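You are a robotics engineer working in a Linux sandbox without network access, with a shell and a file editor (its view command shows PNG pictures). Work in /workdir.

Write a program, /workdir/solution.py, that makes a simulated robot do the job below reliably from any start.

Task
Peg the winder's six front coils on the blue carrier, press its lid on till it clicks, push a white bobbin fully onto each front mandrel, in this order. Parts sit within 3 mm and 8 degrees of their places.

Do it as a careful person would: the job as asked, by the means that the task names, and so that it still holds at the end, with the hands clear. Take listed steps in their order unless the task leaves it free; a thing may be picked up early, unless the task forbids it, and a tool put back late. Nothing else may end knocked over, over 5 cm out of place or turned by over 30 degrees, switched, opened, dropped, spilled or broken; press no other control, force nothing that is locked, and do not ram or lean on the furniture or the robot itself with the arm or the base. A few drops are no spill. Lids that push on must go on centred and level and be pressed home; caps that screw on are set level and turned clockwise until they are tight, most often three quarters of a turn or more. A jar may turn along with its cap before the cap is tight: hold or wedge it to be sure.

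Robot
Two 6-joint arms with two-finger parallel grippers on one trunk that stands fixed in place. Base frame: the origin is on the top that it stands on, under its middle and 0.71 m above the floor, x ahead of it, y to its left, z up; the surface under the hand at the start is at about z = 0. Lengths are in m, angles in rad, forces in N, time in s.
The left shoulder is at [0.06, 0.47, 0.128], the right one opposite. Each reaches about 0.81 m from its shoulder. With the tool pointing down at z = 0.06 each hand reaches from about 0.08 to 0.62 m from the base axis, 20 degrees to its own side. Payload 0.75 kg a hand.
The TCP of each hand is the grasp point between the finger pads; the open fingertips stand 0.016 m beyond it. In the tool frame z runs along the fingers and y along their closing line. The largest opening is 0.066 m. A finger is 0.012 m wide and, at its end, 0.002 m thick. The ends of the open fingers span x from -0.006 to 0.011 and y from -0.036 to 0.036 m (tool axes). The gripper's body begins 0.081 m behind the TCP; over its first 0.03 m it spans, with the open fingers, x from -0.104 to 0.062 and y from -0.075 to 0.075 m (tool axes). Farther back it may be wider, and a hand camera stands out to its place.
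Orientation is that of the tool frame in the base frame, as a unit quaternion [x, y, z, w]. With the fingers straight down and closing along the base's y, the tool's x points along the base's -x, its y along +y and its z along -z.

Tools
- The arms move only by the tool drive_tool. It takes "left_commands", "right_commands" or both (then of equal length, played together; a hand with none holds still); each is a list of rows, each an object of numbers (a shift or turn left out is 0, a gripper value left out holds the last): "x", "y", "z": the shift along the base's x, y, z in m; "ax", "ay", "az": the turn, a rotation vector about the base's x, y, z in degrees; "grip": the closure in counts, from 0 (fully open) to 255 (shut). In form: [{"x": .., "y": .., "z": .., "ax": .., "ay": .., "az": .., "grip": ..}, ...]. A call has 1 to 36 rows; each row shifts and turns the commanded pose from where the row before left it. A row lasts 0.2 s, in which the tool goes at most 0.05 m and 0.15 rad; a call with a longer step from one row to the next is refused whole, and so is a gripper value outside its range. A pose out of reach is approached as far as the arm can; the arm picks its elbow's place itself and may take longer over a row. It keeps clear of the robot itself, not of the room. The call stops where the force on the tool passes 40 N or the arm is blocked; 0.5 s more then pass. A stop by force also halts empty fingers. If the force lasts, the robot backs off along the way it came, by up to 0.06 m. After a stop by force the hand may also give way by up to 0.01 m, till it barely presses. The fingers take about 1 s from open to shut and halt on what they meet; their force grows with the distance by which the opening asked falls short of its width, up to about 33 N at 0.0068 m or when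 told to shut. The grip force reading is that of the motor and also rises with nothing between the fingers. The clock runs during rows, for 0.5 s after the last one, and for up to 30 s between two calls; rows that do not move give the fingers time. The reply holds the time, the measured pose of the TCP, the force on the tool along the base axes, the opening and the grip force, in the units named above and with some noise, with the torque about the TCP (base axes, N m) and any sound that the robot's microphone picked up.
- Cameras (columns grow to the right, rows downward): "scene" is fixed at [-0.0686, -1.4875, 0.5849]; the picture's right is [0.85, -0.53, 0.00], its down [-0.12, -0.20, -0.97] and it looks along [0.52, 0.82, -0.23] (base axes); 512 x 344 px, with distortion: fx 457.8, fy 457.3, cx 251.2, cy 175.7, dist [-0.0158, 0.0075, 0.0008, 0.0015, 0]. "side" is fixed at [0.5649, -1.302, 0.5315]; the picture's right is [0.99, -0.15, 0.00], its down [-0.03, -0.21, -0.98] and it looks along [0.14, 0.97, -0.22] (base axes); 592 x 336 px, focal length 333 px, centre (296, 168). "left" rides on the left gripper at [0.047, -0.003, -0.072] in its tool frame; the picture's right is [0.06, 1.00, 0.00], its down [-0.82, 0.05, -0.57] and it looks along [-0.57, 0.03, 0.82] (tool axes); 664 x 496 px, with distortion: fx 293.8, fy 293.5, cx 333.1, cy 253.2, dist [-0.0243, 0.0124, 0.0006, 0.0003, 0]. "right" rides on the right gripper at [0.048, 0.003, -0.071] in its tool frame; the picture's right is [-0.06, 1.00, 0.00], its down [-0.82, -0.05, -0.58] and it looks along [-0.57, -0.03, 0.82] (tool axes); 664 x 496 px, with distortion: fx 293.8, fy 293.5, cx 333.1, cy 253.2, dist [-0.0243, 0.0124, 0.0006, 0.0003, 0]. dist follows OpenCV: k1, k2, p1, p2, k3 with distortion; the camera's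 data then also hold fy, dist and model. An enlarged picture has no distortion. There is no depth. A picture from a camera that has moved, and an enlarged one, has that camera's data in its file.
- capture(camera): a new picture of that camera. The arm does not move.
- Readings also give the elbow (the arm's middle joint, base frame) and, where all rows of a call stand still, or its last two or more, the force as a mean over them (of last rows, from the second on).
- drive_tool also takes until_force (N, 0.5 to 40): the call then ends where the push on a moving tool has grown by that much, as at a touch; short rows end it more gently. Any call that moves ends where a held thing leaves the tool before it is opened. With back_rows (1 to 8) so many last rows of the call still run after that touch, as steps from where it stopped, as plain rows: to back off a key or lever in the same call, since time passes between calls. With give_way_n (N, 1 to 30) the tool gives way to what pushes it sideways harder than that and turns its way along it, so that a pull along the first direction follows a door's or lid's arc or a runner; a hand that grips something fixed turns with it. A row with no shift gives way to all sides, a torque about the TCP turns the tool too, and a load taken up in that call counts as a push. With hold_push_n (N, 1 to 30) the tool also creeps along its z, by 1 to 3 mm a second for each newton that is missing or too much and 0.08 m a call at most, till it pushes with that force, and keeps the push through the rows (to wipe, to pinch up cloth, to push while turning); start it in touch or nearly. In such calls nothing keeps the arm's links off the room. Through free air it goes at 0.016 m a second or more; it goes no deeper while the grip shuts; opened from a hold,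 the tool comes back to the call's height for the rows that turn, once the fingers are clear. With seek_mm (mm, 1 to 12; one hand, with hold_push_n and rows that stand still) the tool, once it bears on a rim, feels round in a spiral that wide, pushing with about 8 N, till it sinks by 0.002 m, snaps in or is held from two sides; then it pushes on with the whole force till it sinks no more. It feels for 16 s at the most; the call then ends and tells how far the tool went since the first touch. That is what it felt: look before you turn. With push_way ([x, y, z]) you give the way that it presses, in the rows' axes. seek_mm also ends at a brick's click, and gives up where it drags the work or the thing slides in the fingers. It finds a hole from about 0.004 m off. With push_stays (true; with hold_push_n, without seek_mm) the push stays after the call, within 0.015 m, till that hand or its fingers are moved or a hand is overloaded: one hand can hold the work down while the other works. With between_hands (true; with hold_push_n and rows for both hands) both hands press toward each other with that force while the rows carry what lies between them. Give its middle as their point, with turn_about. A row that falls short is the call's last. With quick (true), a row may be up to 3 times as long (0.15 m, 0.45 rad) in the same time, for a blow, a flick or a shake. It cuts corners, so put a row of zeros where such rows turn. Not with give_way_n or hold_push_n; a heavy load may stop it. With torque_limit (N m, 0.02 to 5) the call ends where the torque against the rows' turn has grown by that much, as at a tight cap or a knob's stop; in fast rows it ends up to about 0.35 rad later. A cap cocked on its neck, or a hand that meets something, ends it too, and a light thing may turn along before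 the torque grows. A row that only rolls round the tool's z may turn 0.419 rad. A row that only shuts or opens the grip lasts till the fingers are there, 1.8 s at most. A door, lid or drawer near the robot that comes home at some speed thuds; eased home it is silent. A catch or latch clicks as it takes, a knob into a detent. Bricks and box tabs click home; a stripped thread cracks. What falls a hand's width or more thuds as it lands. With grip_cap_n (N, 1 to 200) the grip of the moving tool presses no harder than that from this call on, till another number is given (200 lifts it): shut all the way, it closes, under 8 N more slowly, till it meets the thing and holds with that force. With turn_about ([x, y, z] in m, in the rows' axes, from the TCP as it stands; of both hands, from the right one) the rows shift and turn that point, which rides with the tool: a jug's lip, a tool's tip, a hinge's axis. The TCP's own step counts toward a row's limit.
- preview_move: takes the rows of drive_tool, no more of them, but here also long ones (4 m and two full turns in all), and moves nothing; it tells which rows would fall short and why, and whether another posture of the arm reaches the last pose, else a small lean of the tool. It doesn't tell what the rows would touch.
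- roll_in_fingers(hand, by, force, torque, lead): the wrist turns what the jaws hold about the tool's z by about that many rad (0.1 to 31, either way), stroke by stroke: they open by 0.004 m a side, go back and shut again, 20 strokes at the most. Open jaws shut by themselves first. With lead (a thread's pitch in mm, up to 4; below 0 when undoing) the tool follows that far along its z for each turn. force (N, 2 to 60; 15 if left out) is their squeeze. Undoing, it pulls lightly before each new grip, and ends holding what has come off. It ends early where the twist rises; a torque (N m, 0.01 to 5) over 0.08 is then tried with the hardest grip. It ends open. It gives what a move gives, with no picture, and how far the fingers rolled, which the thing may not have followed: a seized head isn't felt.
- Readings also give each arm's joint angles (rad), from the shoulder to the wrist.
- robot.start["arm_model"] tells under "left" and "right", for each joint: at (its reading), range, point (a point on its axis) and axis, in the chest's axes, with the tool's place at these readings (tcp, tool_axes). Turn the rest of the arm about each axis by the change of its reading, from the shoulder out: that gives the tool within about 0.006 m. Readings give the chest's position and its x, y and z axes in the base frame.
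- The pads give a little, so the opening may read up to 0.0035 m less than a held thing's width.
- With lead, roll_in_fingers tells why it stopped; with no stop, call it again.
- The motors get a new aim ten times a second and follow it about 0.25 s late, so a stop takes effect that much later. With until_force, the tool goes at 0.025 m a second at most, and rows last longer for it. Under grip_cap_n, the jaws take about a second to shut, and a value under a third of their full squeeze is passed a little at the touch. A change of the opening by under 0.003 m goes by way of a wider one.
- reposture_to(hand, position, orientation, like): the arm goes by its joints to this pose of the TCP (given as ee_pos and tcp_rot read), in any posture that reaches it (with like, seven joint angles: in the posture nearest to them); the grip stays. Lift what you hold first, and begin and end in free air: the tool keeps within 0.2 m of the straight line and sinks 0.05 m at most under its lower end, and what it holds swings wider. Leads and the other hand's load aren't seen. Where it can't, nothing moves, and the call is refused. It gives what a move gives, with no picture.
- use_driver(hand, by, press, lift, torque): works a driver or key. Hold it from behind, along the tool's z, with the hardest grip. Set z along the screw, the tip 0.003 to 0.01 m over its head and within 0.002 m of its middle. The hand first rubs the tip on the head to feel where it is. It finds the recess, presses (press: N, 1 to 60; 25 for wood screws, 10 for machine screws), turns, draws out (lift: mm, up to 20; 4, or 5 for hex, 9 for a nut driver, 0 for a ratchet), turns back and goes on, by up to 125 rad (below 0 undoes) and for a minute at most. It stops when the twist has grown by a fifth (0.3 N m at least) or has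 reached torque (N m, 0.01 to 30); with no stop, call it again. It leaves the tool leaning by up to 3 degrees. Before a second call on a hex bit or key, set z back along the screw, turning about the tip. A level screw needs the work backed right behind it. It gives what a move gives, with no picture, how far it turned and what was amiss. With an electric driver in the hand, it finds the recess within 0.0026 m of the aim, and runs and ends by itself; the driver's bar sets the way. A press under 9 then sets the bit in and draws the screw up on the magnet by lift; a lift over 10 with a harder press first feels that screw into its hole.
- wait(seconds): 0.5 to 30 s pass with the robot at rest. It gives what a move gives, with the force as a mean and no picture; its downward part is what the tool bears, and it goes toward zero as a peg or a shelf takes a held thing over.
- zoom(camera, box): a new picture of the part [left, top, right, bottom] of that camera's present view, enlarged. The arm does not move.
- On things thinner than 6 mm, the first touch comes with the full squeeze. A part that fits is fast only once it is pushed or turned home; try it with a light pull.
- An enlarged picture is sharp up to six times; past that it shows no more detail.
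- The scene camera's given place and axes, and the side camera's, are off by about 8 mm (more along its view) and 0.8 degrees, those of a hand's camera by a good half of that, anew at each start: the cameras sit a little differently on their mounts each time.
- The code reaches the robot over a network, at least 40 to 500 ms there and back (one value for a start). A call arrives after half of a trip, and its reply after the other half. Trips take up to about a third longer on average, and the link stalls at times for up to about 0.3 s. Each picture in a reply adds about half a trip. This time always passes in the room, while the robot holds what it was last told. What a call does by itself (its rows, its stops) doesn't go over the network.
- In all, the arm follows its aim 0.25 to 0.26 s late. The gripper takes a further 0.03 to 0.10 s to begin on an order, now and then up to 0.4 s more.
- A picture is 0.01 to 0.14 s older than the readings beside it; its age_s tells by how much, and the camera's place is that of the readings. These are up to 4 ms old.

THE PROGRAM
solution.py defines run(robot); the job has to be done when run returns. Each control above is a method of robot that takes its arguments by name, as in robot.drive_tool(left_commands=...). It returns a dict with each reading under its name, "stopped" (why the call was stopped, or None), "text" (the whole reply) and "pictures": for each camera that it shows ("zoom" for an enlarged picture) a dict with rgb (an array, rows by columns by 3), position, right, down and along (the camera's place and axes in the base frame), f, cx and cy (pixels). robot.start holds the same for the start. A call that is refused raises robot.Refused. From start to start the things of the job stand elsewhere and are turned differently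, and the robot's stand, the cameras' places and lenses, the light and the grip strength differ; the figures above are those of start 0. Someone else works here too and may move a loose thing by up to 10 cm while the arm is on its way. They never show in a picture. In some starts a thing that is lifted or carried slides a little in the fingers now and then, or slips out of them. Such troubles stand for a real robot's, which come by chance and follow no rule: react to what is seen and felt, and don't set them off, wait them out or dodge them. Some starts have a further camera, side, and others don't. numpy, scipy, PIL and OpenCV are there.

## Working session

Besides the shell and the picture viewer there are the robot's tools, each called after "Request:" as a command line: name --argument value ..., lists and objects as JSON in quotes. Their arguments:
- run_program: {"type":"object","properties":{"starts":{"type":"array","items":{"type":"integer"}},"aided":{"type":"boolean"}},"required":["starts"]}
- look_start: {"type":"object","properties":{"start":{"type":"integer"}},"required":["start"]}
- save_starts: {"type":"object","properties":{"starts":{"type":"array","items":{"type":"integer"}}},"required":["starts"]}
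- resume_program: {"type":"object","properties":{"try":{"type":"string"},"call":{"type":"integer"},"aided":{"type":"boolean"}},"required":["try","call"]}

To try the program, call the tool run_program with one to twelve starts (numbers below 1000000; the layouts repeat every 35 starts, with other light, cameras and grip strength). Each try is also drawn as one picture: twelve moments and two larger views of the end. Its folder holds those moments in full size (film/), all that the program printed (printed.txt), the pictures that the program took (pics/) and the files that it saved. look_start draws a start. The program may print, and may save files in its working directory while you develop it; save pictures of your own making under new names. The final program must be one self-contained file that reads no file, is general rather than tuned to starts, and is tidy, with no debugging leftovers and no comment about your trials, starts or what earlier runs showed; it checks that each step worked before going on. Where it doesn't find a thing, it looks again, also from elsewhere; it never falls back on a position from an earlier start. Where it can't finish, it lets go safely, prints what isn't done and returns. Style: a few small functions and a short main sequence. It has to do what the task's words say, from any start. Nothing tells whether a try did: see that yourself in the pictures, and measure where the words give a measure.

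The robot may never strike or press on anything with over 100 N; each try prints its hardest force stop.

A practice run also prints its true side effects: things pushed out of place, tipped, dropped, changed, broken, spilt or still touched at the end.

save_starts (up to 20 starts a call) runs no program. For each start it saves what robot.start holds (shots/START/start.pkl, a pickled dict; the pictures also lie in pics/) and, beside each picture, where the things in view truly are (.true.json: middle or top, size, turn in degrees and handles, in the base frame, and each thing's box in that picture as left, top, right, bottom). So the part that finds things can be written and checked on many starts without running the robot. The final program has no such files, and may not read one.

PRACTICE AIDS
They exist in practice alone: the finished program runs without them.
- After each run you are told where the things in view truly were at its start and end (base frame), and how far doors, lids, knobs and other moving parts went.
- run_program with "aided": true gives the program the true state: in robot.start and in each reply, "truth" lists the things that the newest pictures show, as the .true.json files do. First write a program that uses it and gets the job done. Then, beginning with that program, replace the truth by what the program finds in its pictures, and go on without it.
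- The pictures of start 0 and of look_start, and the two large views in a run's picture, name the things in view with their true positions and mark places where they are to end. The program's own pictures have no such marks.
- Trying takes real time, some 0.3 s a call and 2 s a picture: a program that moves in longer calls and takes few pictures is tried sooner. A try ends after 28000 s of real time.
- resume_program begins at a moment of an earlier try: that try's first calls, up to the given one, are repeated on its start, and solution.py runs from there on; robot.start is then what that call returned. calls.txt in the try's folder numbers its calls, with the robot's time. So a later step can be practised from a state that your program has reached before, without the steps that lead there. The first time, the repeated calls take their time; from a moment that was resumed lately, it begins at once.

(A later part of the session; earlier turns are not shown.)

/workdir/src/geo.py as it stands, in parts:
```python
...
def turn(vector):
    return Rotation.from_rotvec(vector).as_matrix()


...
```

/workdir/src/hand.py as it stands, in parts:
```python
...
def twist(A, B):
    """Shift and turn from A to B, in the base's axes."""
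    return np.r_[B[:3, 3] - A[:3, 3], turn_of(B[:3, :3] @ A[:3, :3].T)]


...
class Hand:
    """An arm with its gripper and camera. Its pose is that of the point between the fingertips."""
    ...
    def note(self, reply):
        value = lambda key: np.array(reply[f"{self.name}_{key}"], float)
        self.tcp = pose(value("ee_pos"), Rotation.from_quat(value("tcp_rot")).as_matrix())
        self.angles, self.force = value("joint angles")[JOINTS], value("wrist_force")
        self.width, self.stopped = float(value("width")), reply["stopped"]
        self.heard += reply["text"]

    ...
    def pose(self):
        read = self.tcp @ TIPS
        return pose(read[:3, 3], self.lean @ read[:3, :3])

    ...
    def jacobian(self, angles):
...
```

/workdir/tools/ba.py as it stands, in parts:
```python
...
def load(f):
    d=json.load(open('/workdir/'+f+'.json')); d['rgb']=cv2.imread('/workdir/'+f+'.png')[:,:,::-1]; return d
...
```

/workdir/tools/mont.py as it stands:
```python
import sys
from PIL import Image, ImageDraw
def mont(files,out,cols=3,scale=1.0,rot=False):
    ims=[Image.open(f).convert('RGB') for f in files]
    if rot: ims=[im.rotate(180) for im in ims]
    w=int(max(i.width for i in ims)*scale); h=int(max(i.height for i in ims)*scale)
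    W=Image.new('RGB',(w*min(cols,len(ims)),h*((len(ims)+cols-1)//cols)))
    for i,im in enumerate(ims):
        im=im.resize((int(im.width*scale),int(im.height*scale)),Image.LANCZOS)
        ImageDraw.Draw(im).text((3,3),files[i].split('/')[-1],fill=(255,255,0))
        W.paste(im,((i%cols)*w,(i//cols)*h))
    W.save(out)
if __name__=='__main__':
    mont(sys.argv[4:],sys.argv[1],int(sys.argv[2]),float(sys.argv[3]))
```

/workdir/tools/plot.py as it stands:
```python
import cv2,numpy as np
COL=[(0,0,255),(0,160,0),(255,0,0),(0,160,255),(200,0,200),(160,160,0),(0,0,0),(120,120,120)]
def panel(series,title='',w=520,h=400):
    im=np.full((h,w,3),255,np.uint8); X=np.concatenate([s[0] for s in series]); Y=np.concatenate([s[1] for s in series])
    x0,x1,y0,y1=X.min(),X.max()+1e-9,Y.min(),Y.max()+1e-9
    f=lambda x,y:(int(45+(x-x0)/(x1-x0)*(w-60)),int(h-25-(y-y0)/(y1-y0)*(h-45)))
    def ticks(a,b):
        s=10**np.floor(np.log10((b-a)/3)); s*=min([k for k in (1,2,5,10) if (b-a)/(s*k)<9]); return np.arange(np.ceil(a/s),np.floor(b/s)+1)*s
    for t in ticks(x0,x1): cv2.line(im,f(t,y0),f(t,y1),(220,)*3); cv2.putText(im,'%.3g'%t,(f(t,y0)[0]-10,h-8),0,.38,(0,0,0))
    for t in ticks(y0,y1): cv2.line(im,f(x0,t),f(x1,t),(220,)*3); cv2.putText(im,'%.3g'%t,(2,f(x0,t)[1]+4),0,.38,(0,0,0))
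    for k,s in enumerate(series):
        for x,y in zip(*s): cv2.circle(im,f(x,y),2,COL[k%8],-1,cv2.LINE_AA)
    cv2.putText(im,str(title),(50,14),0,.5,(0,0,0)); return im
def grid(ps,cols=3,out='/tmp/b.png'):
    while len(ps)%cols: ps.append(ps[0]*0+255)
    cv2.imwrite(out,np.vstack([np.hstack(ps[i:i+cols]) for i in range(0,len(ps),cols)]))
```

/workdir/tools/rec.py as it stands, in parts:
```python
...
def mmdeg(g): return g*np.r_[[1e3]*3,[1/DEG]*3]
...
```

```bash
cd /workdir; grep -vE " (go|settle|back|aim) " runs/016_start0/printed.txt | cut -c1-170 | head -130
```

```text
fingers 1.0
  look 1 far share 0.95 [ -9.9 -23.  -10.2   3.8  -1.1  -2.4] lean [2.4 1.1 3.8] [379.9  53.6 235.1]
  look 2 near share 0.80 [ 1.   0.  -1.1 -0.  -0.3  0.2] lean [2.1 1.4 3.8] [378.7  53.6 234.1]
12 in l t 17.4 [374.2  52.4 236.2] F [-2.1  3.9  0.9] w 35.0 0.1  
  miss [ 0.1 -2.4  0.5  0.1  0.2  0. ]
13 in l t 18.7 [376.2  54.6 236.9] F [-2.5  3.5  1.3] w 22.1 32.9  
14 pull l t 19.7 [376.2  54.6 236.9] F [ 3.4 -0.7 -1.5] w 22.1 32.6  
15 pull l t 21.3 [375.7  54.5 236.5] F [6.9 1.  3.6] w 22.1 33.1  
16 pull l t 22.9 [375.   54.5 236.3] F [8.6 1.5 4.9] w 22.1 32.8  
17 pull l t 24.4 [373.9  54.2 236.3] F [12.8  2.8  4.5] w 22.1 32.8  
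18 pull l t 26.0 [373.5  54.2 236.2] F [15.1  3.9  3.9] w 22.1 33.1  
19 pull l t 27.6 [372.7  54.  236.1] F [14.4  6.   4.3] w 22.1 32.8  
20 pull l t 29.2 [371.8  53.9 236.3] F [16.1  7.3  5.2] w 22.1 33.2  
21 pull l t 30.6 [370.5  54.5 236.4] F [-2.1  1.4 -0.4] w 22.1 32.6 stopped in row 4 (left hand): the arm was blocked; the commanded pose is now the measured  
  pulled 0.005699999999999983
  look 3 held share 0.80 [ 0.5 -0.3  0.6  3.6  0.2 -1.3] lean [2.1 1.4 3.8] [366.5  55.3 252.1]
  H [ -0.4   0.1 -12.9   3.9   0.3  -1.6]
  look 4 mand share 0.43 [-2.  -0.6 -3.3 -0.8 -0.5 -0.3] lean [2.1 1.4 3.8] [375.4  53.  236.1]
  look 5 mand share 0.35 [-2.8 -1.3 -0.3  1.  -0.7  0.4] lean [2.1 1.4 3.8] [378.5  52.3 236.9]
  M-P [ 0.  -1.5  3. ]
  part off seat [ -0.1   1.  -18.1   0.1  -0.    0.1]
34 enter l t 44.9 [357.4  51.7 238.5] F [-8.1  7.3  0.7] w 22.3 32.4  
  part off seat [  0.3  -1.3 -18.1   0.6   0.    0.1]
35 push l t 45.9 [357.2  50.3 238.5] F [-10.2   6.3   0.9] w 22.3 33.1  
36 push l t 47.5 [357.3  49.3 238. ] F [-19.    6.5   0.9] w 22.3 32.4  
37 push l t 49.1 [357.3  48.9 238.4] F [-21.5   8.1   0.1] w 22.3 33.0  
38 push l t 50.6 [359.9  45.8 238. ] F [-18.7   2.6   0.5] w 22.2 32.7  
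39 push l t 52.2 [359.9  45.4 238. ] F [-21.6   3.3   0.3] w 22.2 33.2  
40 push l t 53.8 [360.1  44.6 238.1] F [-24.4   4.    1.1] w 22.2 33.1  
41 push l t 55.5 [360.2  43.3 238.3] F [ 0.3 -0.4  0.9] w 22.2 33.6 stopped in row 4 (left hand): the arm was blocked; the commanded pose is now the measured  
  pushed 0.0028000000000000247
  part off seat [  0.5  -9.7 -15.4   1.1   0.2   0.3]
42 leave l t 56.6 [359.9  43.3 238.4] F [ 0.4 -1.2 -0.4] w 36.0 0.1  ['heard: thud']
43 leave l t 57.6 [343.   54.9 235.8] F [-0.3 -3.9 -1.1] w 36.0 0.1  
  look 6 seated share 0.32 [-0.2  0.3  4.   1.7 -2.1  0.6] lean [1.6 3.6 5.4] [382.8  54.7 233.4]
45 leave l t 59.3 [302.8  55.1 239.3] F [ 0.9 -3.6 -1. ] w 36.0 0.1  
  look 7 far share 0.96 [ -6.4 -17.9 -11.5  -1.5   2.5  -0.8] lean [2.4 1.1 4. ] [376.  -45.2 235.2]
  look 8 near share 0.79 [ 0.2  0.9 -0.4 -0.5 -0.   0.3] lean [2.1 1.1 3.5] [375.6 -44.5 235. ]
53 in l t 68.9 [370.5 -45.1 237.6] F [-1.5  5.4 -0.1] w 35.3 0.1  
  miss [-0.5 -1.7 -0.1  0.1 -0.   0.2]
54 in l t 70.2 [371.2 -43.6 238. ] F [-4.3  9.   0. ] w 23.4 32.7  
55 pull l t 71.2 [371.3 -43.6 238. ] F [ 1.4 -1.8  0.4] w 23.4 32.7  
56 pull l t 72.8 [371.1 -43.8 237.7] F [7.  2.2 5.8] w 23.4 32.3  
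57 pull l t 74.4 [370.8 -43.9 237.7] F [7.4 4.3 3.2] w 23.4 33.1  
58 pull l t 76.0 [370.1 -43.9 237.3] F [9.4 5.1 4.3] w 23.4 33.1  
59 pull l t 77.5 [369.3 -43.8 237.6] F [11.7 10.8  4.8] w 23.4 33.4  
60 pull l t 79.1 [369.  -44.  237.6] F [11.3 15.2  5.1] w 23.4 33.0  
61 pull l t 80.4 [368.3 -43.7 237.8] F [-1.4  2.5  0. ] w 23.4 32.8 stopped in row 3 (left hand): the arm was blocked; the commanded pose is now the measured  
  pulled 0.002899999999999958
  look 9 held share 0.87 [-0.4 -0.4  1.7  2.   0.1 -0.9] lean [2.1 1.1 3.5] [369.2 -43.7 250.4]
  H [-1.2  0.1 -9.9  2.3  0.4 -0.9]
  look 10 mand share 0.46 [ 0.3  0.1 -5.9  0.2 -0.6  0.3] lean [2.1 1.1 3.5] [369.7 -44.4 234.7]
  look 11 mand share 0.40 [ 0.1  1.2 -4.3  0.5 -0.6  0.1] lean [2.1 1.1 3.5] [371.4 -43.2 234.9]
  M-P [0.  1.4 1.8]
  part off seat [  1.1  -0.1 -25.3  -0.5   0.3  -0.1]
74 enter l t 95.1 [348.9 -42.9 236.3] F [-1.1  3.9 -0.8] w 23.0 32.7  
  part off seat [  1.5  -0.5 -20.6  -0.5   0.3  -0.1]
75 push l t 96.1 [351.6 -43.2 236.2] F [-0.1  5.4 -0.9] w 23.0 32.3  
76 push l t 97.6 [352.8 -43.1 235.9] F [-10.2   6.    0.1] w 23.0 33.0  
77 push l t 99.2 [352.9 -43.6 235.8] F [-13.1  10.9   0.3] w 23.0 33.3  
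78 push l t 100.8 [353.1 -43.9 236. ] F [-14.9   5.6   1.2] w 23.0 33.0  
79 push l t 102.4 [353.1 -44.2 235.9] F [-20.3  10.5   0.7] w 23.0 32.8  
80 push l t 103.9 [353.2 -44.4 236. ] F [-24.   10.1   0.1] w 23.0 33.6  
81 push l t 105.5 [353.3 -45.8 235.6] F [ 0.7 -3.3 -0.6] w 23.3 32.6 stopped in row 4 (left hand): the arm was blocked; the commanded pose is now the measured  
  pushed 0.004400000000000015
  part off seat [  2.2  -3.3 -16.2  -0.9   0.4  -0. ]
82 leave l t 106.6 [353.2 -45.7 235.6] F [ 0.8 -2.8  0.9] w 36.4 0.1  ['heard: thud']
83 leave l t 107.6 [339.4 -44.  236.4] F [ 0.3 -7.  -1.8] w 36.4 0.1  
  look 12 seated share 0.33 [-1.   1.3  4.4  0.7 -1.9  0. ] lean [2.1 3.  4.2] [380.2 -42.9 235.1]
85 leave l t 109.5 [299.3 -43.  239.5] F [ 0.5 -6.  -1.4] w 36.4 0.1  
86 leave l t 112.7 [261.4 301.2 350.5] F [-0.6 -0.6 -1.7] w 36.4 0.0  
fingers 0.975
  look 13 far share 0.95 [-6.  -2.5  4.2  0.4 -0.5  0.5] lean [-0.5  0.5  0.4] [ 392.8 -127.9  232.5]
  look 14 near share 0.80 [ 0.7  0.2 -1.  -0.1  0.6 -0.1] lean [-0.4 -0.1  0.4] [ 391.9 -127.8  231.9]
97 in r t 129.0 [ 386.  -128.2  233.9] F [-1.6 -4.5 -0.2] w 35.0 0.1  
  miss [ 0.6 -0.5 -0.9 -0.2  0.2 -0.1]
98 in r t 130.2 [ 386.  -127.6  234.4] F [-3.1 -6.   0.7] w 24.5 32.8  
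99 pull r t 131.2 [ 386.  -127.7  234.5] F [ 3.6  0.4 -0.3] w 24.5 33.4  
100 pull r t 132.7 [ 385.5 -127.7  234.5] F [7.4 0.2 4.5] w 24.5 32.5  
101 pull r t 134.3 [ 384.8 -127.7  234.5] F [ 8.8 -0.2  4.2] w 24.5 33.1  
102 pull r t 135.9 [ 383.6 -127.5  234.7] F [11.7 -3.5  5.1] w 24.5 33.2  
103 pull r t 137.5 [ 382.9 -127.8  234.5] F [15.3 -2.8  5. ] w 24.5 33.0  
104 pull r t 139.1 [ 382.5 -127.6  234.7] F [16.8 -3.3  4.7] w 24.5 33.3  
105 pull r t 140.6 [ 381.4 -127.6  234.6] F [15.  -6.5  6.2] w 24.5 32.8  
106 pull r t 142.2 [ 379.9 -127.6  234.5] F [17.3 -6.8  6.7] w 24.5 32.7  
107 pull r t 143.8 [ 378.9 -127.7  234.5] F [16.7 -6.9  5.9] w 24.5 32.9  
108 pull r t 145.4 [ 377.2 -127.6  233.9] F [19.7 -7.4  5.6] w 24.5 33.3  
109 pull r t 146.9 [ 376.  -127.   233.8] F [20.1 -6.6  4.3] w 24.5 32.9  
110 pull r t 148.4 [ 374.5 -125.9  233.3] F [-2.3 -0.1  0.4] w 24.7 33.3 stopped in row 4 (right hand): the arm was blocked; the commanded pose is now the measured 
  pulled 0.01150000000000001
  look 15 held share 0.47 [ 2.9 -4.5 -1.8  1.   1.7  2.4] lean [-0.4 -0.1  0.4] [ 348.5 -129.7  249.3]
  H [  2.1  -3.2 -10.7   0.9   1.5   2.7]
  look 16 mand share 0.38 [ 3.1 -1.2  1.6 -1.8 -0.6  0. ] lean [-0.4 -0.1  0.4] [ 393.4 -128.9  228.8]
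  look 17 mand share 0.38 [ 2.6 -0.9  0.9 -1.  -0.1 -0. ] lean [-0.4 -0.1  0.4] [ 392.7 -128.7  229.3]
  M-P [ 0.  -0.8 -2.7]
  part off seat [  0.4  -0.1 -17.    0.2   0.1   0. ]
122 enter r t 161.4 [ 372.6 -123.   232.6] F [-3.8 -4.1 -1. ] w 0.0 25.6  
  part off seat [  1.    2.1 -13.8  -0.2   0.4   0.3]
123 push r t 162.4 [ 373.5 -121.8  231.8] F [-4.5 -4.4 -0.8] w 0.0 25.8  
124 push r t 163.9 [ 384.9 -130.1  232.3] F [-3.  -3.  -0.8] w 0.0 25.6  
125 push r t 165.5 [ 398.4 -132.4  231.9] F [-2.5 -3.5 -0.6] w 0.0 25.3  
126 push r t 167.1 [ 410.4 -131.3  231. ] F [-3.4 -3.9 -1.3] w 0.0 25.8  
  pushed 0.0378
  part off seat [ 2.7 -6.3 23.9  1.3  0.5  0.4]
127 leave r t 168.7 [ 413.5 -132.8  232.2] F [-1.6 -2.1  0.6] w 36.0 0.0  ['heard: thud']
128 leave r t 169.9 [ 355.2 -127.4  240.8] F [ 0.6  3.9 -0.5] w 36.0 0.0  
  look 18 seated share 0.35 [-3.1 -1.  -3.  -1.8  0.  -0.4] lean [-0.  -0.1 -1.5] [ 388.8 -129.3  235.1]
130 leave r t 171.7 [ 315.3 -126.8  235.6] F [ 0.9  3.8 -0.6] w 36.0 0.0  
  look 19 far share 0.44 [-28.  -28.2  -3.2   6.    3.3  -0.3] lean [ 0.3 -3.5  4.5] [ 386.3 -448.3  258.3]
  look 20 near share 0.36 [ 0.7 -4.3 -5.9 -0.7  0.1  1.3] lean [-1.  -3.5  3.9] [ 380.3 -452.7  257.7]
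137 in r t 181.8 [ 375.3 -452.3  261.9] F [-2.7  0.7 -1.4] w 34.9 0.1  
  miss [-0.7 -0.7 -0.2  0.3 -0.1 -0. ]
138 in r t 183.2 [ 375.9 -452.   262.5] F [-1.4  0.8 -1.5] w 0.2 25.6  
139 pull r t 184.2 [ 373.5 -452.8  266.2] F [2.5 0.  0.8] w 0.2 24.8  
140 pull r t 185.8 [ 371.3 -450.6  258.5] F [0.1 1.  2.4] w 0.2 25.9  
141 pull r t 187.3 [ 367.3 -453.   257.4] F [ 2.  -0.2  1.4] w 0.2 25.6  
142 pull r t 188.9 [ 362.8 -451.3  257.9] F [1.8 0.  0.9] w 0.2 25.7  
143 pull r t 190.5 [ 359.2 -451.9  258.1] F [ 2.5 -0.1  0.4] w 0.2 25.5  
144 pull r t 192.1 [ 355.5 -452.   257.8] F [ 2.6 -0.6  1.4] w 0.2 26.1  
  pulled 0.02040000000000003
  look 21 held share 0.44 [-4.   2.2 -2.7  0.2 -0.2 -4.3] lean [-1.  -3.5  3.9] [ 338.2 -451.   279.2]
  H [ -2.8   2.5 -13.    0.4  -0.1  -4.2]
  look 22 mand share 0.48 [ 2.5 -3.7  3.   3.6  2.9  0.2] lean [-1.  -3.5  3.9] [ 383.3 -456.3  255.2]
  look 23 mand share 0.39 [-2.3  0.3  7.1 -0.8  2.7 -0.7] lean [-1.  -3.5  3.9] [ 387.4 -452.4  260. ]
  M-P [ 0.   0.4 -0.1]
  part off seat [  0.2  -0.7 -19.1  -0.3  -0.   -0.2]
153 enter r t 200.8 [ 364.2 -454.6  259.1] F [-2.5  0.3 -1.2] w 0.2 25.8  
  part off seat [ -1.   -0.9 -13.4  -0.1  -0.1   0.3]
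154 push r t 201.7 [ 366.8 -455.   258.9] F [-2.7  0.3 -1.6] w 0.2 25.5  
155 push r t 203.3 [ 368.5 -455.1  259.5] F [-2.7  0.9 -1.5] w 0.2 25.4  
```

```bash
cd /workdir/old; cat > k4.py <<'EOF'
from kfit import *
np.set_printoptions(precision=2,suppress=True,linewidth=220,formatter={'float':lambda v:'%5.1f'%v})
def ser(run,n,tags):
    D=pickle.load(open(f'/workdir/runs/{run}/log.pkl','rb'))
    class R: start=D['start']
    h=Hand(R,n); cmd=h.tcp.copy(); prev=None; segs=[]
    for e in D['log']:
        if e['kind']!='move' or n+'_commands' not in e['kw']: continue
        for r in e['kw'][n+'_commands']:
            cmd=pose(cmd[:3,3]+[r.get(k,0) for k in 'xyz'],turn(np.array([r.get(k,0) for k in('ax','ay','az')])*DEG)@cmd[:3,:3])
        h.note(e['r'])
        if e['tag'] in tags:
            if prev!=e['tag']: segs.append([])
            J=h.jacobian(h.angles); d=twist(h.tcp,cmd); W=np.r_[e['r'][n+'_wrist_force'],e['r'][n+'_wrist_torque']]
            segs[-1].append(dict(n=e['n'],tag=e['tag'],p=h.tcp[:3,3],d=d,dq=np.linalg.solve(J,d),W=W,J=J,stop=h.stopped,w=h.width,text=e['r']['text']))
        if h.stopped: cmd=h.tcp.copy()
        prev=e['tag']
    return segs
if __name__=='__main__':
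  for run in sys.argv[1:]:
    for a in ('left','right'):
        for S in ser(run,a,('pull','push')):
            if S[0]['w']<.01: continue
            print(run,a,S[0]['tag'],S[0]['p']*1e3)
            for s in S[-3:] if any(s['stop'] for s in S) else []: print('  ',s['n'],'|d| %.0f'%(np.linalg.norm(s['d'][:3])*1e3),mmdeg(s['d']),'dq',np.round(s['dq']*1e3).astype(int),'F',s['W'][:3],(s['stop'] or '')[:200])
EOF
python3 k4.py 016_start0 016_start2; grep -E " pull " ../runs/016_start2/printed.txt | cut -c1-120
```

```text
016_start0 left pull [376.2  54.6 236.9]
   19 |d| 58 [-47.0 -33.2  -1.8  -0.0   1.1  -6.8] dq [111 -12  12  12 -17  -2] F [ 14.4   6.0   4.3] 
   20 |d| 66 [-54.2 -38.4  -1.9   0.0   1.2  -8.0] dq [128 -15  15  12 -21  -2] F [ 16.1   7.3   5.2] 
   21 |d| 75 [-61.0 -44.3  -1.8  -0.0   1.2  -8.9] dq [145 -12  11  13 -21  -3] F [ -2.1   1.4  -0.4] stopped in row 4 (left hand): the arm was blocked; the commanded pose is now the measured one
016_start0 left push [357.2  50.3 238.5]
   39 |d| 49 [ 41.0  27.1   0.1  -0.2  -0.1   5.3] dq [-96   3  -4  -3  -2   3] F [-21.6   3.3   0.3] 
   40 |d| 59 [ 48.4  33.1  -0.1  -0.1  -0.1   6.4] dq [-113    2   -2   -2    0    3] F [-24.4   4.0   1.1] 
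   41 |d| 69 [ 56.2  39.7  -0.5  -0.1  -0.1   7.2] dq [-132   -3    7   -6   -5    7] F [  0.3  -0.4   0.9] stopped in row 4 (left hand): the arm was blocked; the commanded pose is now the measured one
016_start0 left pull [371.3 -43.6 238.0]
   59 |d| 68 [-57.6 -35.0  -9.0   0.9   1.1  -6.8] dq [112   2  15  12 -12  -2] F [ 11.7  10.8   4.8] 
   60 |d| 81 [-69.2 -41.3  -8.8   1.2   0.9  -8.5] dq [133  -4  27   6 -18   1] F [ 11.3  15.2   5.1] 
   61 |d| 94 [-79.9 -48.1  -8.8   1.2   0.9  -9.7] dq [154  -3  24   6 -18   0] F [ -1.4   2.5   0.0] stopped in row 3 (left hand): the arm was blocked; the commanded pose is now the measured one
016_start0 left push [351.6 -43.2 236.2]
   79 |d| 54 [ 47.8  25.3  -3.6   0.2   0.1   4.6] dq [-93   1   9  -3 -13   7] F [-20.3  10.5   0.7] 
   80 |d| 67 [ 58.7  31.8  -3.9   0.4   0.2   5.5] dq [-115   -3   18   -6  -18    9] F [-24.0  10.1   0.1] 
   81 |d| 80 [ 69.8  39.4  -3.7   0.5   0.0   6.6] dq [-137   -9   29   -9  -19   13] F [  0.7  -3.3  -0.6] stopped in row 4 (left hand): the arm was blocked; the commanded pose is now the measured one
016_start0 right pull [386.0 -127.7 234.5]
   108 |d| 60 [-44.1  40.5  -3.1   0.1   1.2   8.0] dq [127  -9   9   8 -23   0] F [ 19.7  -7.4   5.6] 
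   109 |d| 60 [-44.8  39.8  -3.1   0.1   1.2   8.1] dq [128 -11  12   9 -22   1] F [ 20.1  -6.6   4.3] 
   110 |d| 66 [-49.6  42.8  -2.6  -0.1   1.0   8.8] dq [140 -13  16   6 -20  -2] F [ -2.3  -0.1   0.4] stopped in row 4 (right hand): the arm was blocked; the commanded pose is now the measured one
016_start2 left pull [444.0 139.1 230.5]
016_start2 left push [430.7 139.0 230.5]
   42 |d| 43 [ 30.7  28.7   7.7  -0.9  -0.6   4.2] dq [-88  -2 -19  -9 -12  -1] F [-27.4   8.0   1.4] 
   43 |d| 47 [ 35.5  29.2   7.8  -0.9  -0.6   4.2] dq [-99   3 -27 -14 -22  -2] F [-37.4  14.0   1.6] 
   44 |d| 53 [ 40.8  33.4   7.5  -0.9  -0.6   4.8] dq [-114    6  -30  -18  -25   -1] F [  1.6  -0.1   0.3] stopped in row 2 (left hand): the force on the tool passed its limit at 40 N (the readings are from after the stop); the commanded pose is now the measured one
016_start2 left pull [445.7  38.7 229.7]
   64 |d| 64 [-49.9 -38.9  -7.9   0.6   1.4  -6.3] dq [112  -7  23  19  -6  -3] F [ 14.5   3.3   4.9] 
   65 |d| 73 [-57.1 -45.3  -7.8   0.6   1.4  -7.3] dq [129  -7  24  17  -6  -1] F [ 14.7   7.0   4.8] 
   66 |d| 83 [-65.7 -50.8  -7.2   0.5   1.3  -8.5] dq [147 -14  35  13  -9   5] F [ -0.1  -1.6   0.1] stopped in row 4 (left hand): the arm was blocked; the commanded pose is now the measured one
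016_start2 left push [426.8  33.2 227.9]
   81 |d| 62 [ 46.8  39.8   4.6  -0.1  -0.5   5.9] dq [-107   -8    4   -9   -1    1] F [-23.2   6.1  -0.1] 
   82 |d| 65 [ 49.7  41.4   4.7  -0.0  -0.5   6.0] dq [-113   -8    3  -10   -5   -1] F [-25.0   7.4   0.3] 
   83 |d| 76 [ 58.9  48.4   4.4  -0.0  -0.5   7.2] dq [-133   -6    1  -10   -3   -1] F [ -1.3   2.0  -0.3] stopped in row 4 (left hand): the arm was blocked; the commanded pose is now the measured one
016_start2 right pull [431.5 -69.0 229.0]
   106 |d| 56 [-43.0  35.6  -3.2   0.3   0.9   5.2] dq [107  -2   2  23   5  -1] F [ 16.5  -3.4   5.3] 
   107 |d| 64 [-49.2  41.2  -3.2   0.2   1.0   6.4] dq [121  -4   7  20  -1   0] F [ 17.1  -4.4   5.4] 
   108 |d| 73 [-55.8  47.4  -3.0   0.2   1.0   7.6] dq [137  -6   9  17  -5  -1] F [ -1.5  -1.9  -0.6] stopped in row 4 (right hand): the arm was blocked; the commanded pose is now the measured one
016_start2 right push [412.4 -68.0 223.2]
   125 |d| 54 [ 41.5 -33.2   7.2   0.0  -0.8  -4.8] dq [-102   -8   -3  -19  -11   -6] F [-23.2  -6.2  -2.8] 
   126 |d| 63 [ 47.8 -40.3   9.0   0.4  -1.0  -5.8] dq [-118  -12    0  -21   -7    2] F [-27.1  -7.5  -4.4] 
   127 |d| 74 [ 56.3 -47.8   9.6   0.3  -1.2  -6.8] dq [-138  -14    3  -26   -8    3] F [  1.0   1.4  -0.3] stopped in row 4 (right hand): the arm was blocked; the commanded pose is now the measured one
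016_start2 right pull [429.7 -369.8 227.8]
016_start2 right push [418.8 -369.9 227.4]
   169 |d| 10 [  9.7  -3.1  -0.1  -0.6  -0.8  -1.1] dq [-20  39 -22 -22  24  13] F [-32.5  -4.1   1.0] 
   170 |d| 10 [  9.0  -4.4   0.4  -0.6  -0.9  -1.3] dq [-21  35 -20 -20  25  10] F [-28.4  -3.9   0.0] 
   171 |d| 12 [ 11.2  -4.7   0.3  -0.7  -0.9  -1.2] dq [-29  42 -25 -32  21  17] F [ -0.8  -0.5   2.0] stopped in row 4 (right hand): the force on the tool passed its limit at 40 N (the readings are from after the stop); the commanded pose is now the measured one
016_start2 right pull [431.2 -269.5 228.0]
016_start2 right push [419.0 -269.5 228.4]
   215 |d| 16 [ 12.4  -9.9   4.1   0.7  -0.2  -1.9] dq [-43   9 -24  -3 -11   2] F [-28.0  -7.3   1.0] 
   216 |d| 18 [ 14.6  -9.9   4.3   0.6  -0.2  -1.8] dq [-50  12 -29 -10 -17   3] F [-37.7  -9.9   2.4] 
   217 |d| 22 [ 17.0 -12.9   4.4   0.5  -0.3  -2.2] dq [-61  13 -30 -16 -20   4] F [  0.8  -0.3   0.8] stopped in row 3 (right hand): the force on the tool passed its limit at 40 N (the readings are from after the stop); the commanded pose is now the measured one
9 pull l t 13.7 [444.  139.1 230.5] F [ 3.7 -3.2  0. ] w 23.5 33.1  
10 pull l t 15.3 [443.6 139.3 230.5] F [ 8.3 -3.7  5.1] w 23.5 32.8  
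11 pull l t 16.9 [442.8 139.3 230.5] F [ 9.6 -2.4  5.1] w 23.5 33.4  
12 pull l t 18.6 [441.5 139.2 230.4] F [13.6 -1.2  4.1] w 23.5 33.0  
13 pull l t 20.2 [441.  139.3 230.4] F [15.2 -1.   4.7] w 23.5 32.7  
14 pull l t 21.9 [439.6 139.7 230.6] F [16.6 -0.7  5.9] w 23.5 32.8  
15 pull l t 23.5 [437.4 139.3 230.5] F [17.4  1.9  5. ] w 23.5 33.0  
16 pull l t 25.1 [436.1 139.5 230.4] F [17.9  0.9  5.5] w 23.5 32.7  
17 pull l t 27.0 [433.8 139.7 230.4] F [18.2  3.3  3.9] w 23.5 33.1  
18 pull l t 28.7 [432.9 139.5 230.4] F [17.8  2.   4.2] w 23.5 33.2  
19 pull l t 30.4 [428.3 138.8 229.9] F [ 3.9 12.7  5.3] w 23.5 33.1  
20 pull l t 32.0 [384.2  96.9 224.4] F [ 1.2 -1.2  0.2] w 23.5 32.9  
59 pull l t 83.5 [445.7  38.7 229.7] F [ 2.7 -4.3  0.6] w 23.4 33.3  
60 pull l t 85.2 [445.3  38.9 229.9] F [ 8.1 -0.9  5.2] w 23.4 32.5  
61 pull l t 86.8 [444.2  39.  229.9] F [ 9.1 -1.6  3.8] w 23.4 33.1  
62 pull l t 88.4 [442.9  38.9 229.9] F [11.   1.5  4.5] w 23.4 32.7  
63 pull l t 90.1 [442.5  39.  229.9] F [13.7  0.3  4.8] w 23.4 32.5  
64 pull l t 91.7 [441.9  39.4 230.1] F [14.5  3.3  4.9] w 23.4 32.6  
65 pull l t 93.4 [440.7  39.2 230.1] F [14.7  7.   4.8] w 23.4 33.5  
66 pull l t 94.8 [440.4  38.3 229.6] F [-0.1 -1.6  0.1] w 23.4 33.1 stopped in row 4 (left hand): the arm was blocked; t
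100 pull r t 142.4 [431.5 -69.  229. ] F [ 2.8  1.7 -0.8] w 22.7 33.0  
101 pull r t 144.1 [431.1 -68.9 228.9] F [6.7 1.4 5.5] w 22.7 32.9  
102 pull r t 145.8 [429.6 -68.7 229. ] F [ 9.1 -0.1  4.2] w 22.7 32.7  
103 pull r t 147.4 [429.3 -68.7 229. ] F [9.8 1.  4.5] w 22.7 32.8  
104 pull r t 149.1 [428.8 -68.5 229.1] F [13.2  0.5  6.3] w 22.7 32.7  
105 pull r t 150.7 [428.4 -68.4 229.1] F [13.8 -0.9  5.7] w 22.7 33.1  
106 pull r t 152.4 [427.7 -68.6 229.1] F [16.5 -3.4  5.3] w 22.7 33.1  
107 pull r t 154.0 [426.4 -68.3 229.1] F [17.1 -4.4  5.4] w 22.7 33.6  
108 pull r t 155.8 [424.8 -68.8 229. ] F [-1.5 -1.9 -0.6] w 22.7 32.9 stopped in row 4 (right hand): the arm was blocked
139 pull r t 197.6 [ 429.7 -369.8  227.8] F [10.8  2.1  0. ] w 23.1 33.0  
140 pull r t 199.3 [ 428.5 -369.9  227.3] F [13.6  1.2  3.3] w 23.0 33.0  
141 pull r t 200.9 [ 427.3 -370.   227.4] F [18.5  3.7  3.7] w 23.0 33.2  
142 pull r t 202.6 [ 424.5 -369.9  227.2] F [18.2  3.3  4.1] w 23.0 33.2  
143 pull r t 204.2 [ 422.5 -369.9  227.2] F [18.7  2.8  4.3] w 23.0 32.8  
144 pull r t 205.8 [ 420.7 -369.9  227.4] F [17.5  3.2  4.7] w 23.0 33.1  
145 pull r t 207.5 [ 418.9 -370.   227.3] F [17.5  2.   3.8] w 23.0 32.8  
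146 pull r t 209.1 [ 410.7 -368.8  220.1] F [ 1.6 -0.7 -0.1] w 23.0 33.5  
186 pull r t 262.5 [ 431.2 -269.5  228. ] F [8.5 4.  0.2] w 23.1 33.5  
187 pull r t 264.2 [ 429.5 -269.4  228. ] F [11.8  4.6  5. ] w 23.1 32.9  
188 pull r t 265.8 [ 429.  -269.4  228. ] F [13.5  4.8  3.3] w 23.1 32.8  
189 pull r t 267.5 [ 428.1 -269.3  228.1] F [18.2  3.3  3.9] w 23.1 32.9  
190 pull r t 269.1 [ 426.9 -269.3  228. ] F [16.9  2.6  3.5] w 23.1 33.4  
191 pull r t 270.8 [ 424.8 -269.3  227.9] F [18.8  2.   4.4] w 23.1 32.9  
192 pull r t 272.4 [ 423.1 -269.4  227.9] F [18.   1.8  4.5] w 23.1 32.9  
193 pull r t 274.1 [ 420.8 -269.3  228.1] F [18.2  2.   4. ] w 23.1 33.2  
194 pull r t 275.7 [ 417.4 -269.4  228.1] F [13.6 -0.4  5.4] w 23.1 32.7  
195 pull r t 277.4 [ 404.1 -257.5  219.3] F [ 1.8  1.6 -0.3] w 23.1 32.9  
```

```bash
cd /workdir; grep -E "look|M-P|off seat|pushed|pulled| H |enter| miss" runs/016_start2/printed.txt | cut -c1-120 | sed -n '1,15p;46,75p'; cd runs/016_start2; python3 ../../tools/mont.py /tmp/m.png 3 0.75 v04_mand.jpg v05_mand.jpg w5_a.jpg v28_mand.jpg v29_mand.jpg w1_a.jpg
```

```text
  look 1 far share 0.96 [-0.8 18.9 11.  -2.3  1.4  1. ] lean [-1.  -1.4 -2.3] [450.2 140.1 229.2]
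  look 2 near share 0.80 [ 0.9 -0.6 -2.4  0.3  0.4  0. ] lean [-1.  -1.8 -2. ] [447.8 139.6 228.4]
  miss [ 1.4 -0.3  0.1  0.1  0.1 -0.4]
  pulled 0.05970000000000003
  look 3 held share 0.86 [ 0.2  0.8  0.7 -0.8 -1.4 -0.8] lean [-1.  -1.8 -2. ] [407.8 141.2 247.8]
  H [ -1.2   0.3 -10.6  -0.8  -1.5  -0.5]
  look 4 mand share 0.90 [ 1.5  0.3 -4.5  0.2 -0.6 -0.2] lean [-1.  -1.8 -2. ] [443.3 139.8 226.9]
  look 5 mand share 0.79 [ 1.6  0.1 -4.2  0.6 -0.8 -0.3] lean [-1.  -1.8 -2. ] [443.6 139.6 226.8]
  M-P [ 0.   0.3 -0.3]
  part off seat [  0.2   0.3 -16.7   0.1  -0.1   0.1]
30 enter l t 42.4 [429.8 138.9 230.3] F [-4.   5.   0.2] w 23.5 32.8  
  part off seat [ -0.3  -0.1 -12.7   0.1  -0.2  -0. ]
  pushed 0.020699999999999996
  part off seat [ 0.  -0.3  8.  -0.7  0.   0.1]
  look 6 seated share 0.74 [-0.1  0.5  1.9  0.2  0.   0.1] lean [-1.1 -1.9 -1.8] [449.7 140.2 228.5]
  look 19 far share 0.96 [-0.7  7.3 -0.2 -0.9 -2.9 -0.9] lean [ 0.8 -1.2 -1.4] [ 437.9 -369.4  225. ]
  look 20 near share 0.77 [ 1.8 -0.7 -2.4  0.3  1.6  0. ] lean [ 0.8 -2.8 -1. ] [ 435.6 -370.   223.5]
  miss [ 0.3  1.4 -0.6  0.2 -0.   0. ]
  pulled 0.020500000000000018
  look 21 held share 0.75 [ 0.8 -0.3 -0.2 -0.6 -0.6  0.1] lean [ 0.8 -2.8 -1. ] [ 396.1 -368.4  238.5]
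  H [ -0.   -0.1 -11.8  -0.9  -0.4  -0.2]
  look 22 mand share 0.70 [-1.5  0.6 -1.4  0.   0.2  0.2] lean [ 0.8 -2.8 -1. ] [ 434.2 -369.4  224.9]
  look 23 mand share 0.84 [ 0.1  0.2 -4.2 -1.1 -1.1 -0.1] lean [ 0.8 -2.8 -1. ] [ 431.4 -369.8  223.4]
  M-P [0.  0.1 1.1]
  part off seat [  0.6   0.2 -18.3  -0.   -0.    0.1]
159 enter r t 224.1 [ 418.3 -369.8  227.5] F [-10.4  -3.1   2.2] w 23.0 32.6  
  part off seat [  0.3   0.2 -13.2  -0.2  -0.1   0.1]
  pushed 0.017299999999999982
  part off seat [0.5 0.1 4.1 0.2 0.2 0.6]
  look 24 seated share 0.75 [-0.8  0.4  1.4 -0.7 -0.6 -0.3] lean [ 1.1 -2.2 -1.8] [ 436.9 -369.8  224. ]
  look 25 far share 0.97 [ 0.6  6.3 -1.7  0.3 -1.2  0.6] lean [ 0.5 -1.  -1.5] [ 436.7 -269.4  225.1]
  look 26 near share 0.77 [ 0.4 -0.2 -1.  -0.3  0.9 -0.3] lean [ 0.9 -1.9 -1.8] [ 435.8 -269.6  224.8]
  miss [ 0.3  0.8 -0.1 -0.2 -0.   0.1]
  pulled 0.027200000000000002
  look 27 held share 0.87 [ 0.2 -0.1  0.2 -0.  -1.2  0. ] lean [ 0.9 -1.9 -1.8] [ 395.  -270.9  243. ]
  H [ -0.9  -0.1 -11.4  -0.2  -1.3  -0.3]
  look 28 mand share 0.73 [-0.8  0.2 -2.6  0.1  1.1  0.3] lean [ 0.9 -1.9 -1.8] [ 433.1 -269.4  225.6]
  look 29 mand share 0.82 [ 0.4  0.3 -4.6 -0.4 -1.6  0. ] lean [ 0.9 -1.9 -1.8] [ 431.1 -269.4  224.5]
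  M-P [0.  0.1 1.1]
  part off seat [  0.4  -0.2 -18.2  -0.1   0.2   0.4]
204 enter r t 286.7 [ 417.7 -269.5  228.7] F [-8.5 -4.3  1.4] w 23.1 32.9  
  part off seat [ -0.6   0.4 -13.6  -0.1   0.    0.4]
  pushed 0.01799999999999996
  part off seat [ 0.2  0.6  4.4  0.3 -0.1  0.5]
  look 30 seated share 0.74 [-0.4  0.1  1.8  0.1 -1.   0.3] lean [ 0.6 -0.8 -1.7] [ 437.6 -269.5  224.8]
```

View /tmp/m.png

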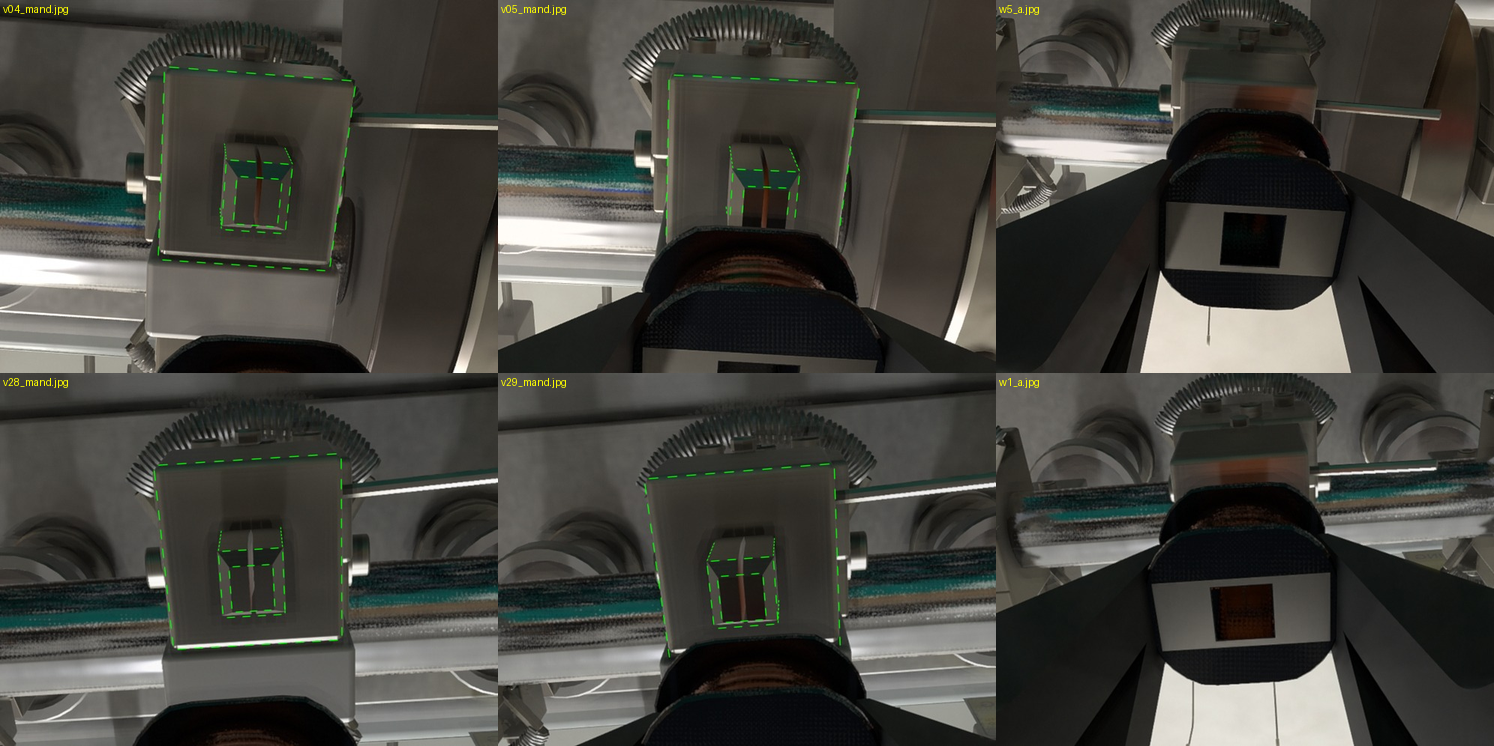

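```bash
cd /workdir; ls shots/0 shots/0/pics; python3 - <<'EOF'
import json,glob,numpy as np,cv2
names=set()
tiles=[]
for s in range(35):
    T={}
    for f in glob.glob(f'shots/{s}/pics/*.true.json'):
        d=json.load(open(f)); th=d['things'] if isinstance(d,dict) else d
        for t in th:
            names.add(t['name']); T[(t['name'],tuple(t.get('centre',t.get('top',[0]))))]=t
    if s==0:
        for t in list(T.values())[:3]: print(t)
    im=np.full((300,220,3),255,np.uint8); f=lambda x,y:(int((0.45-x)*0+x*400+10),int((0.22-y)*400))
    X=min([t['centre'][0] for t in T.values() if t['name']=='wound coil'])
    cv2.line(im,f(X-.098,.22),f(X-.098,-.53),(0,160,0),1); cv2.circle(im,f(0,0),int(.057*400),(0,0,0),1)
    cv2.circle(im,f(.06,-.47),int(.56*400),(180,180,180),1); cv2.circle(im,f(.06,.47),int(.56*400),(180,180,180),1)
    for t in T.values():
        if t['name']=='wound coil' and t['centre'][0]>.5: continue
        yaw=np.radians(t.get('yaw_deg',t.get('turn',t.get('yaw',0)))); c=np.array(t['centre'][:2]); sz=np.array(t['size'][:2])/2
        R=np.array([[np.cos(yaw),-np.sin(yaw)],[np.sin(yaw),np.cos(yaw)]])
        P=np.array([f(*(c+R@(sz*k))) for k in ((1,1),(-1,1),(-1,-1),(1,-1))])
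        col={'blue coil carrier':(255,0,0),'clear carrier lid':(200,160,0),'wound coil':(0,100,200)}.get(t['name'],(90,90,90))
        cv2.polylines(im,[P],True,col,1)
    cv2.putText(im,str(s),(3,290),0,.5,(0,0,0)); cv2.rectangle(im,(0,0),(219,299),(200,200,200)); tiles.append(im)
print(names)
while len(tiles)%9: tiles.append(tiles[0]*0+255)
cv2.imwrite('/tmp/b.png',np.vstack([np.hstack(tiles[i:i+9]) for i in range(0,len(tiles),9)]))
EOF
```

```text
shots/0:
pics
start.pkl

shots/0/pics:
000_left.json
000_left.png
000_left.true.json
000_right.json
000_right.png
000_right.true.json
000_scene.json
000_scene.png
000_scene.true.json
000_side.json
000_side.png
000_side.true.json
{'name': 'blue coil carrier', 'centre': [0.235, 0.048, 0.013], 'size': [0.142, 0.09, 0.026], 'yaw': -88.0, 'tilt': 0, 'foot_top_z': [0.0, 0.026], 'box': [-8, 55, 13, 90]}
{'name': 'wound coil', 'centre': [0.398, 0.074, 0.227], 'size': [0.026, 0.024, 0.019], 'yaw': -90.0, 'tilt': 90, 'foot_top_z': [0.215, 0.239]}
{'name': 'wound coil', 'centre': [0.398, -0.026, 0.227], 'size': [0.026, 0.024, 0.019], 'yaw': -90.0, 'tilt': 90, 'foot_top_z': [0.215, 0.239]}
{'white bobbin', 'wound coil', 'clear carrier lid', 'blue coil carrier'}
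```

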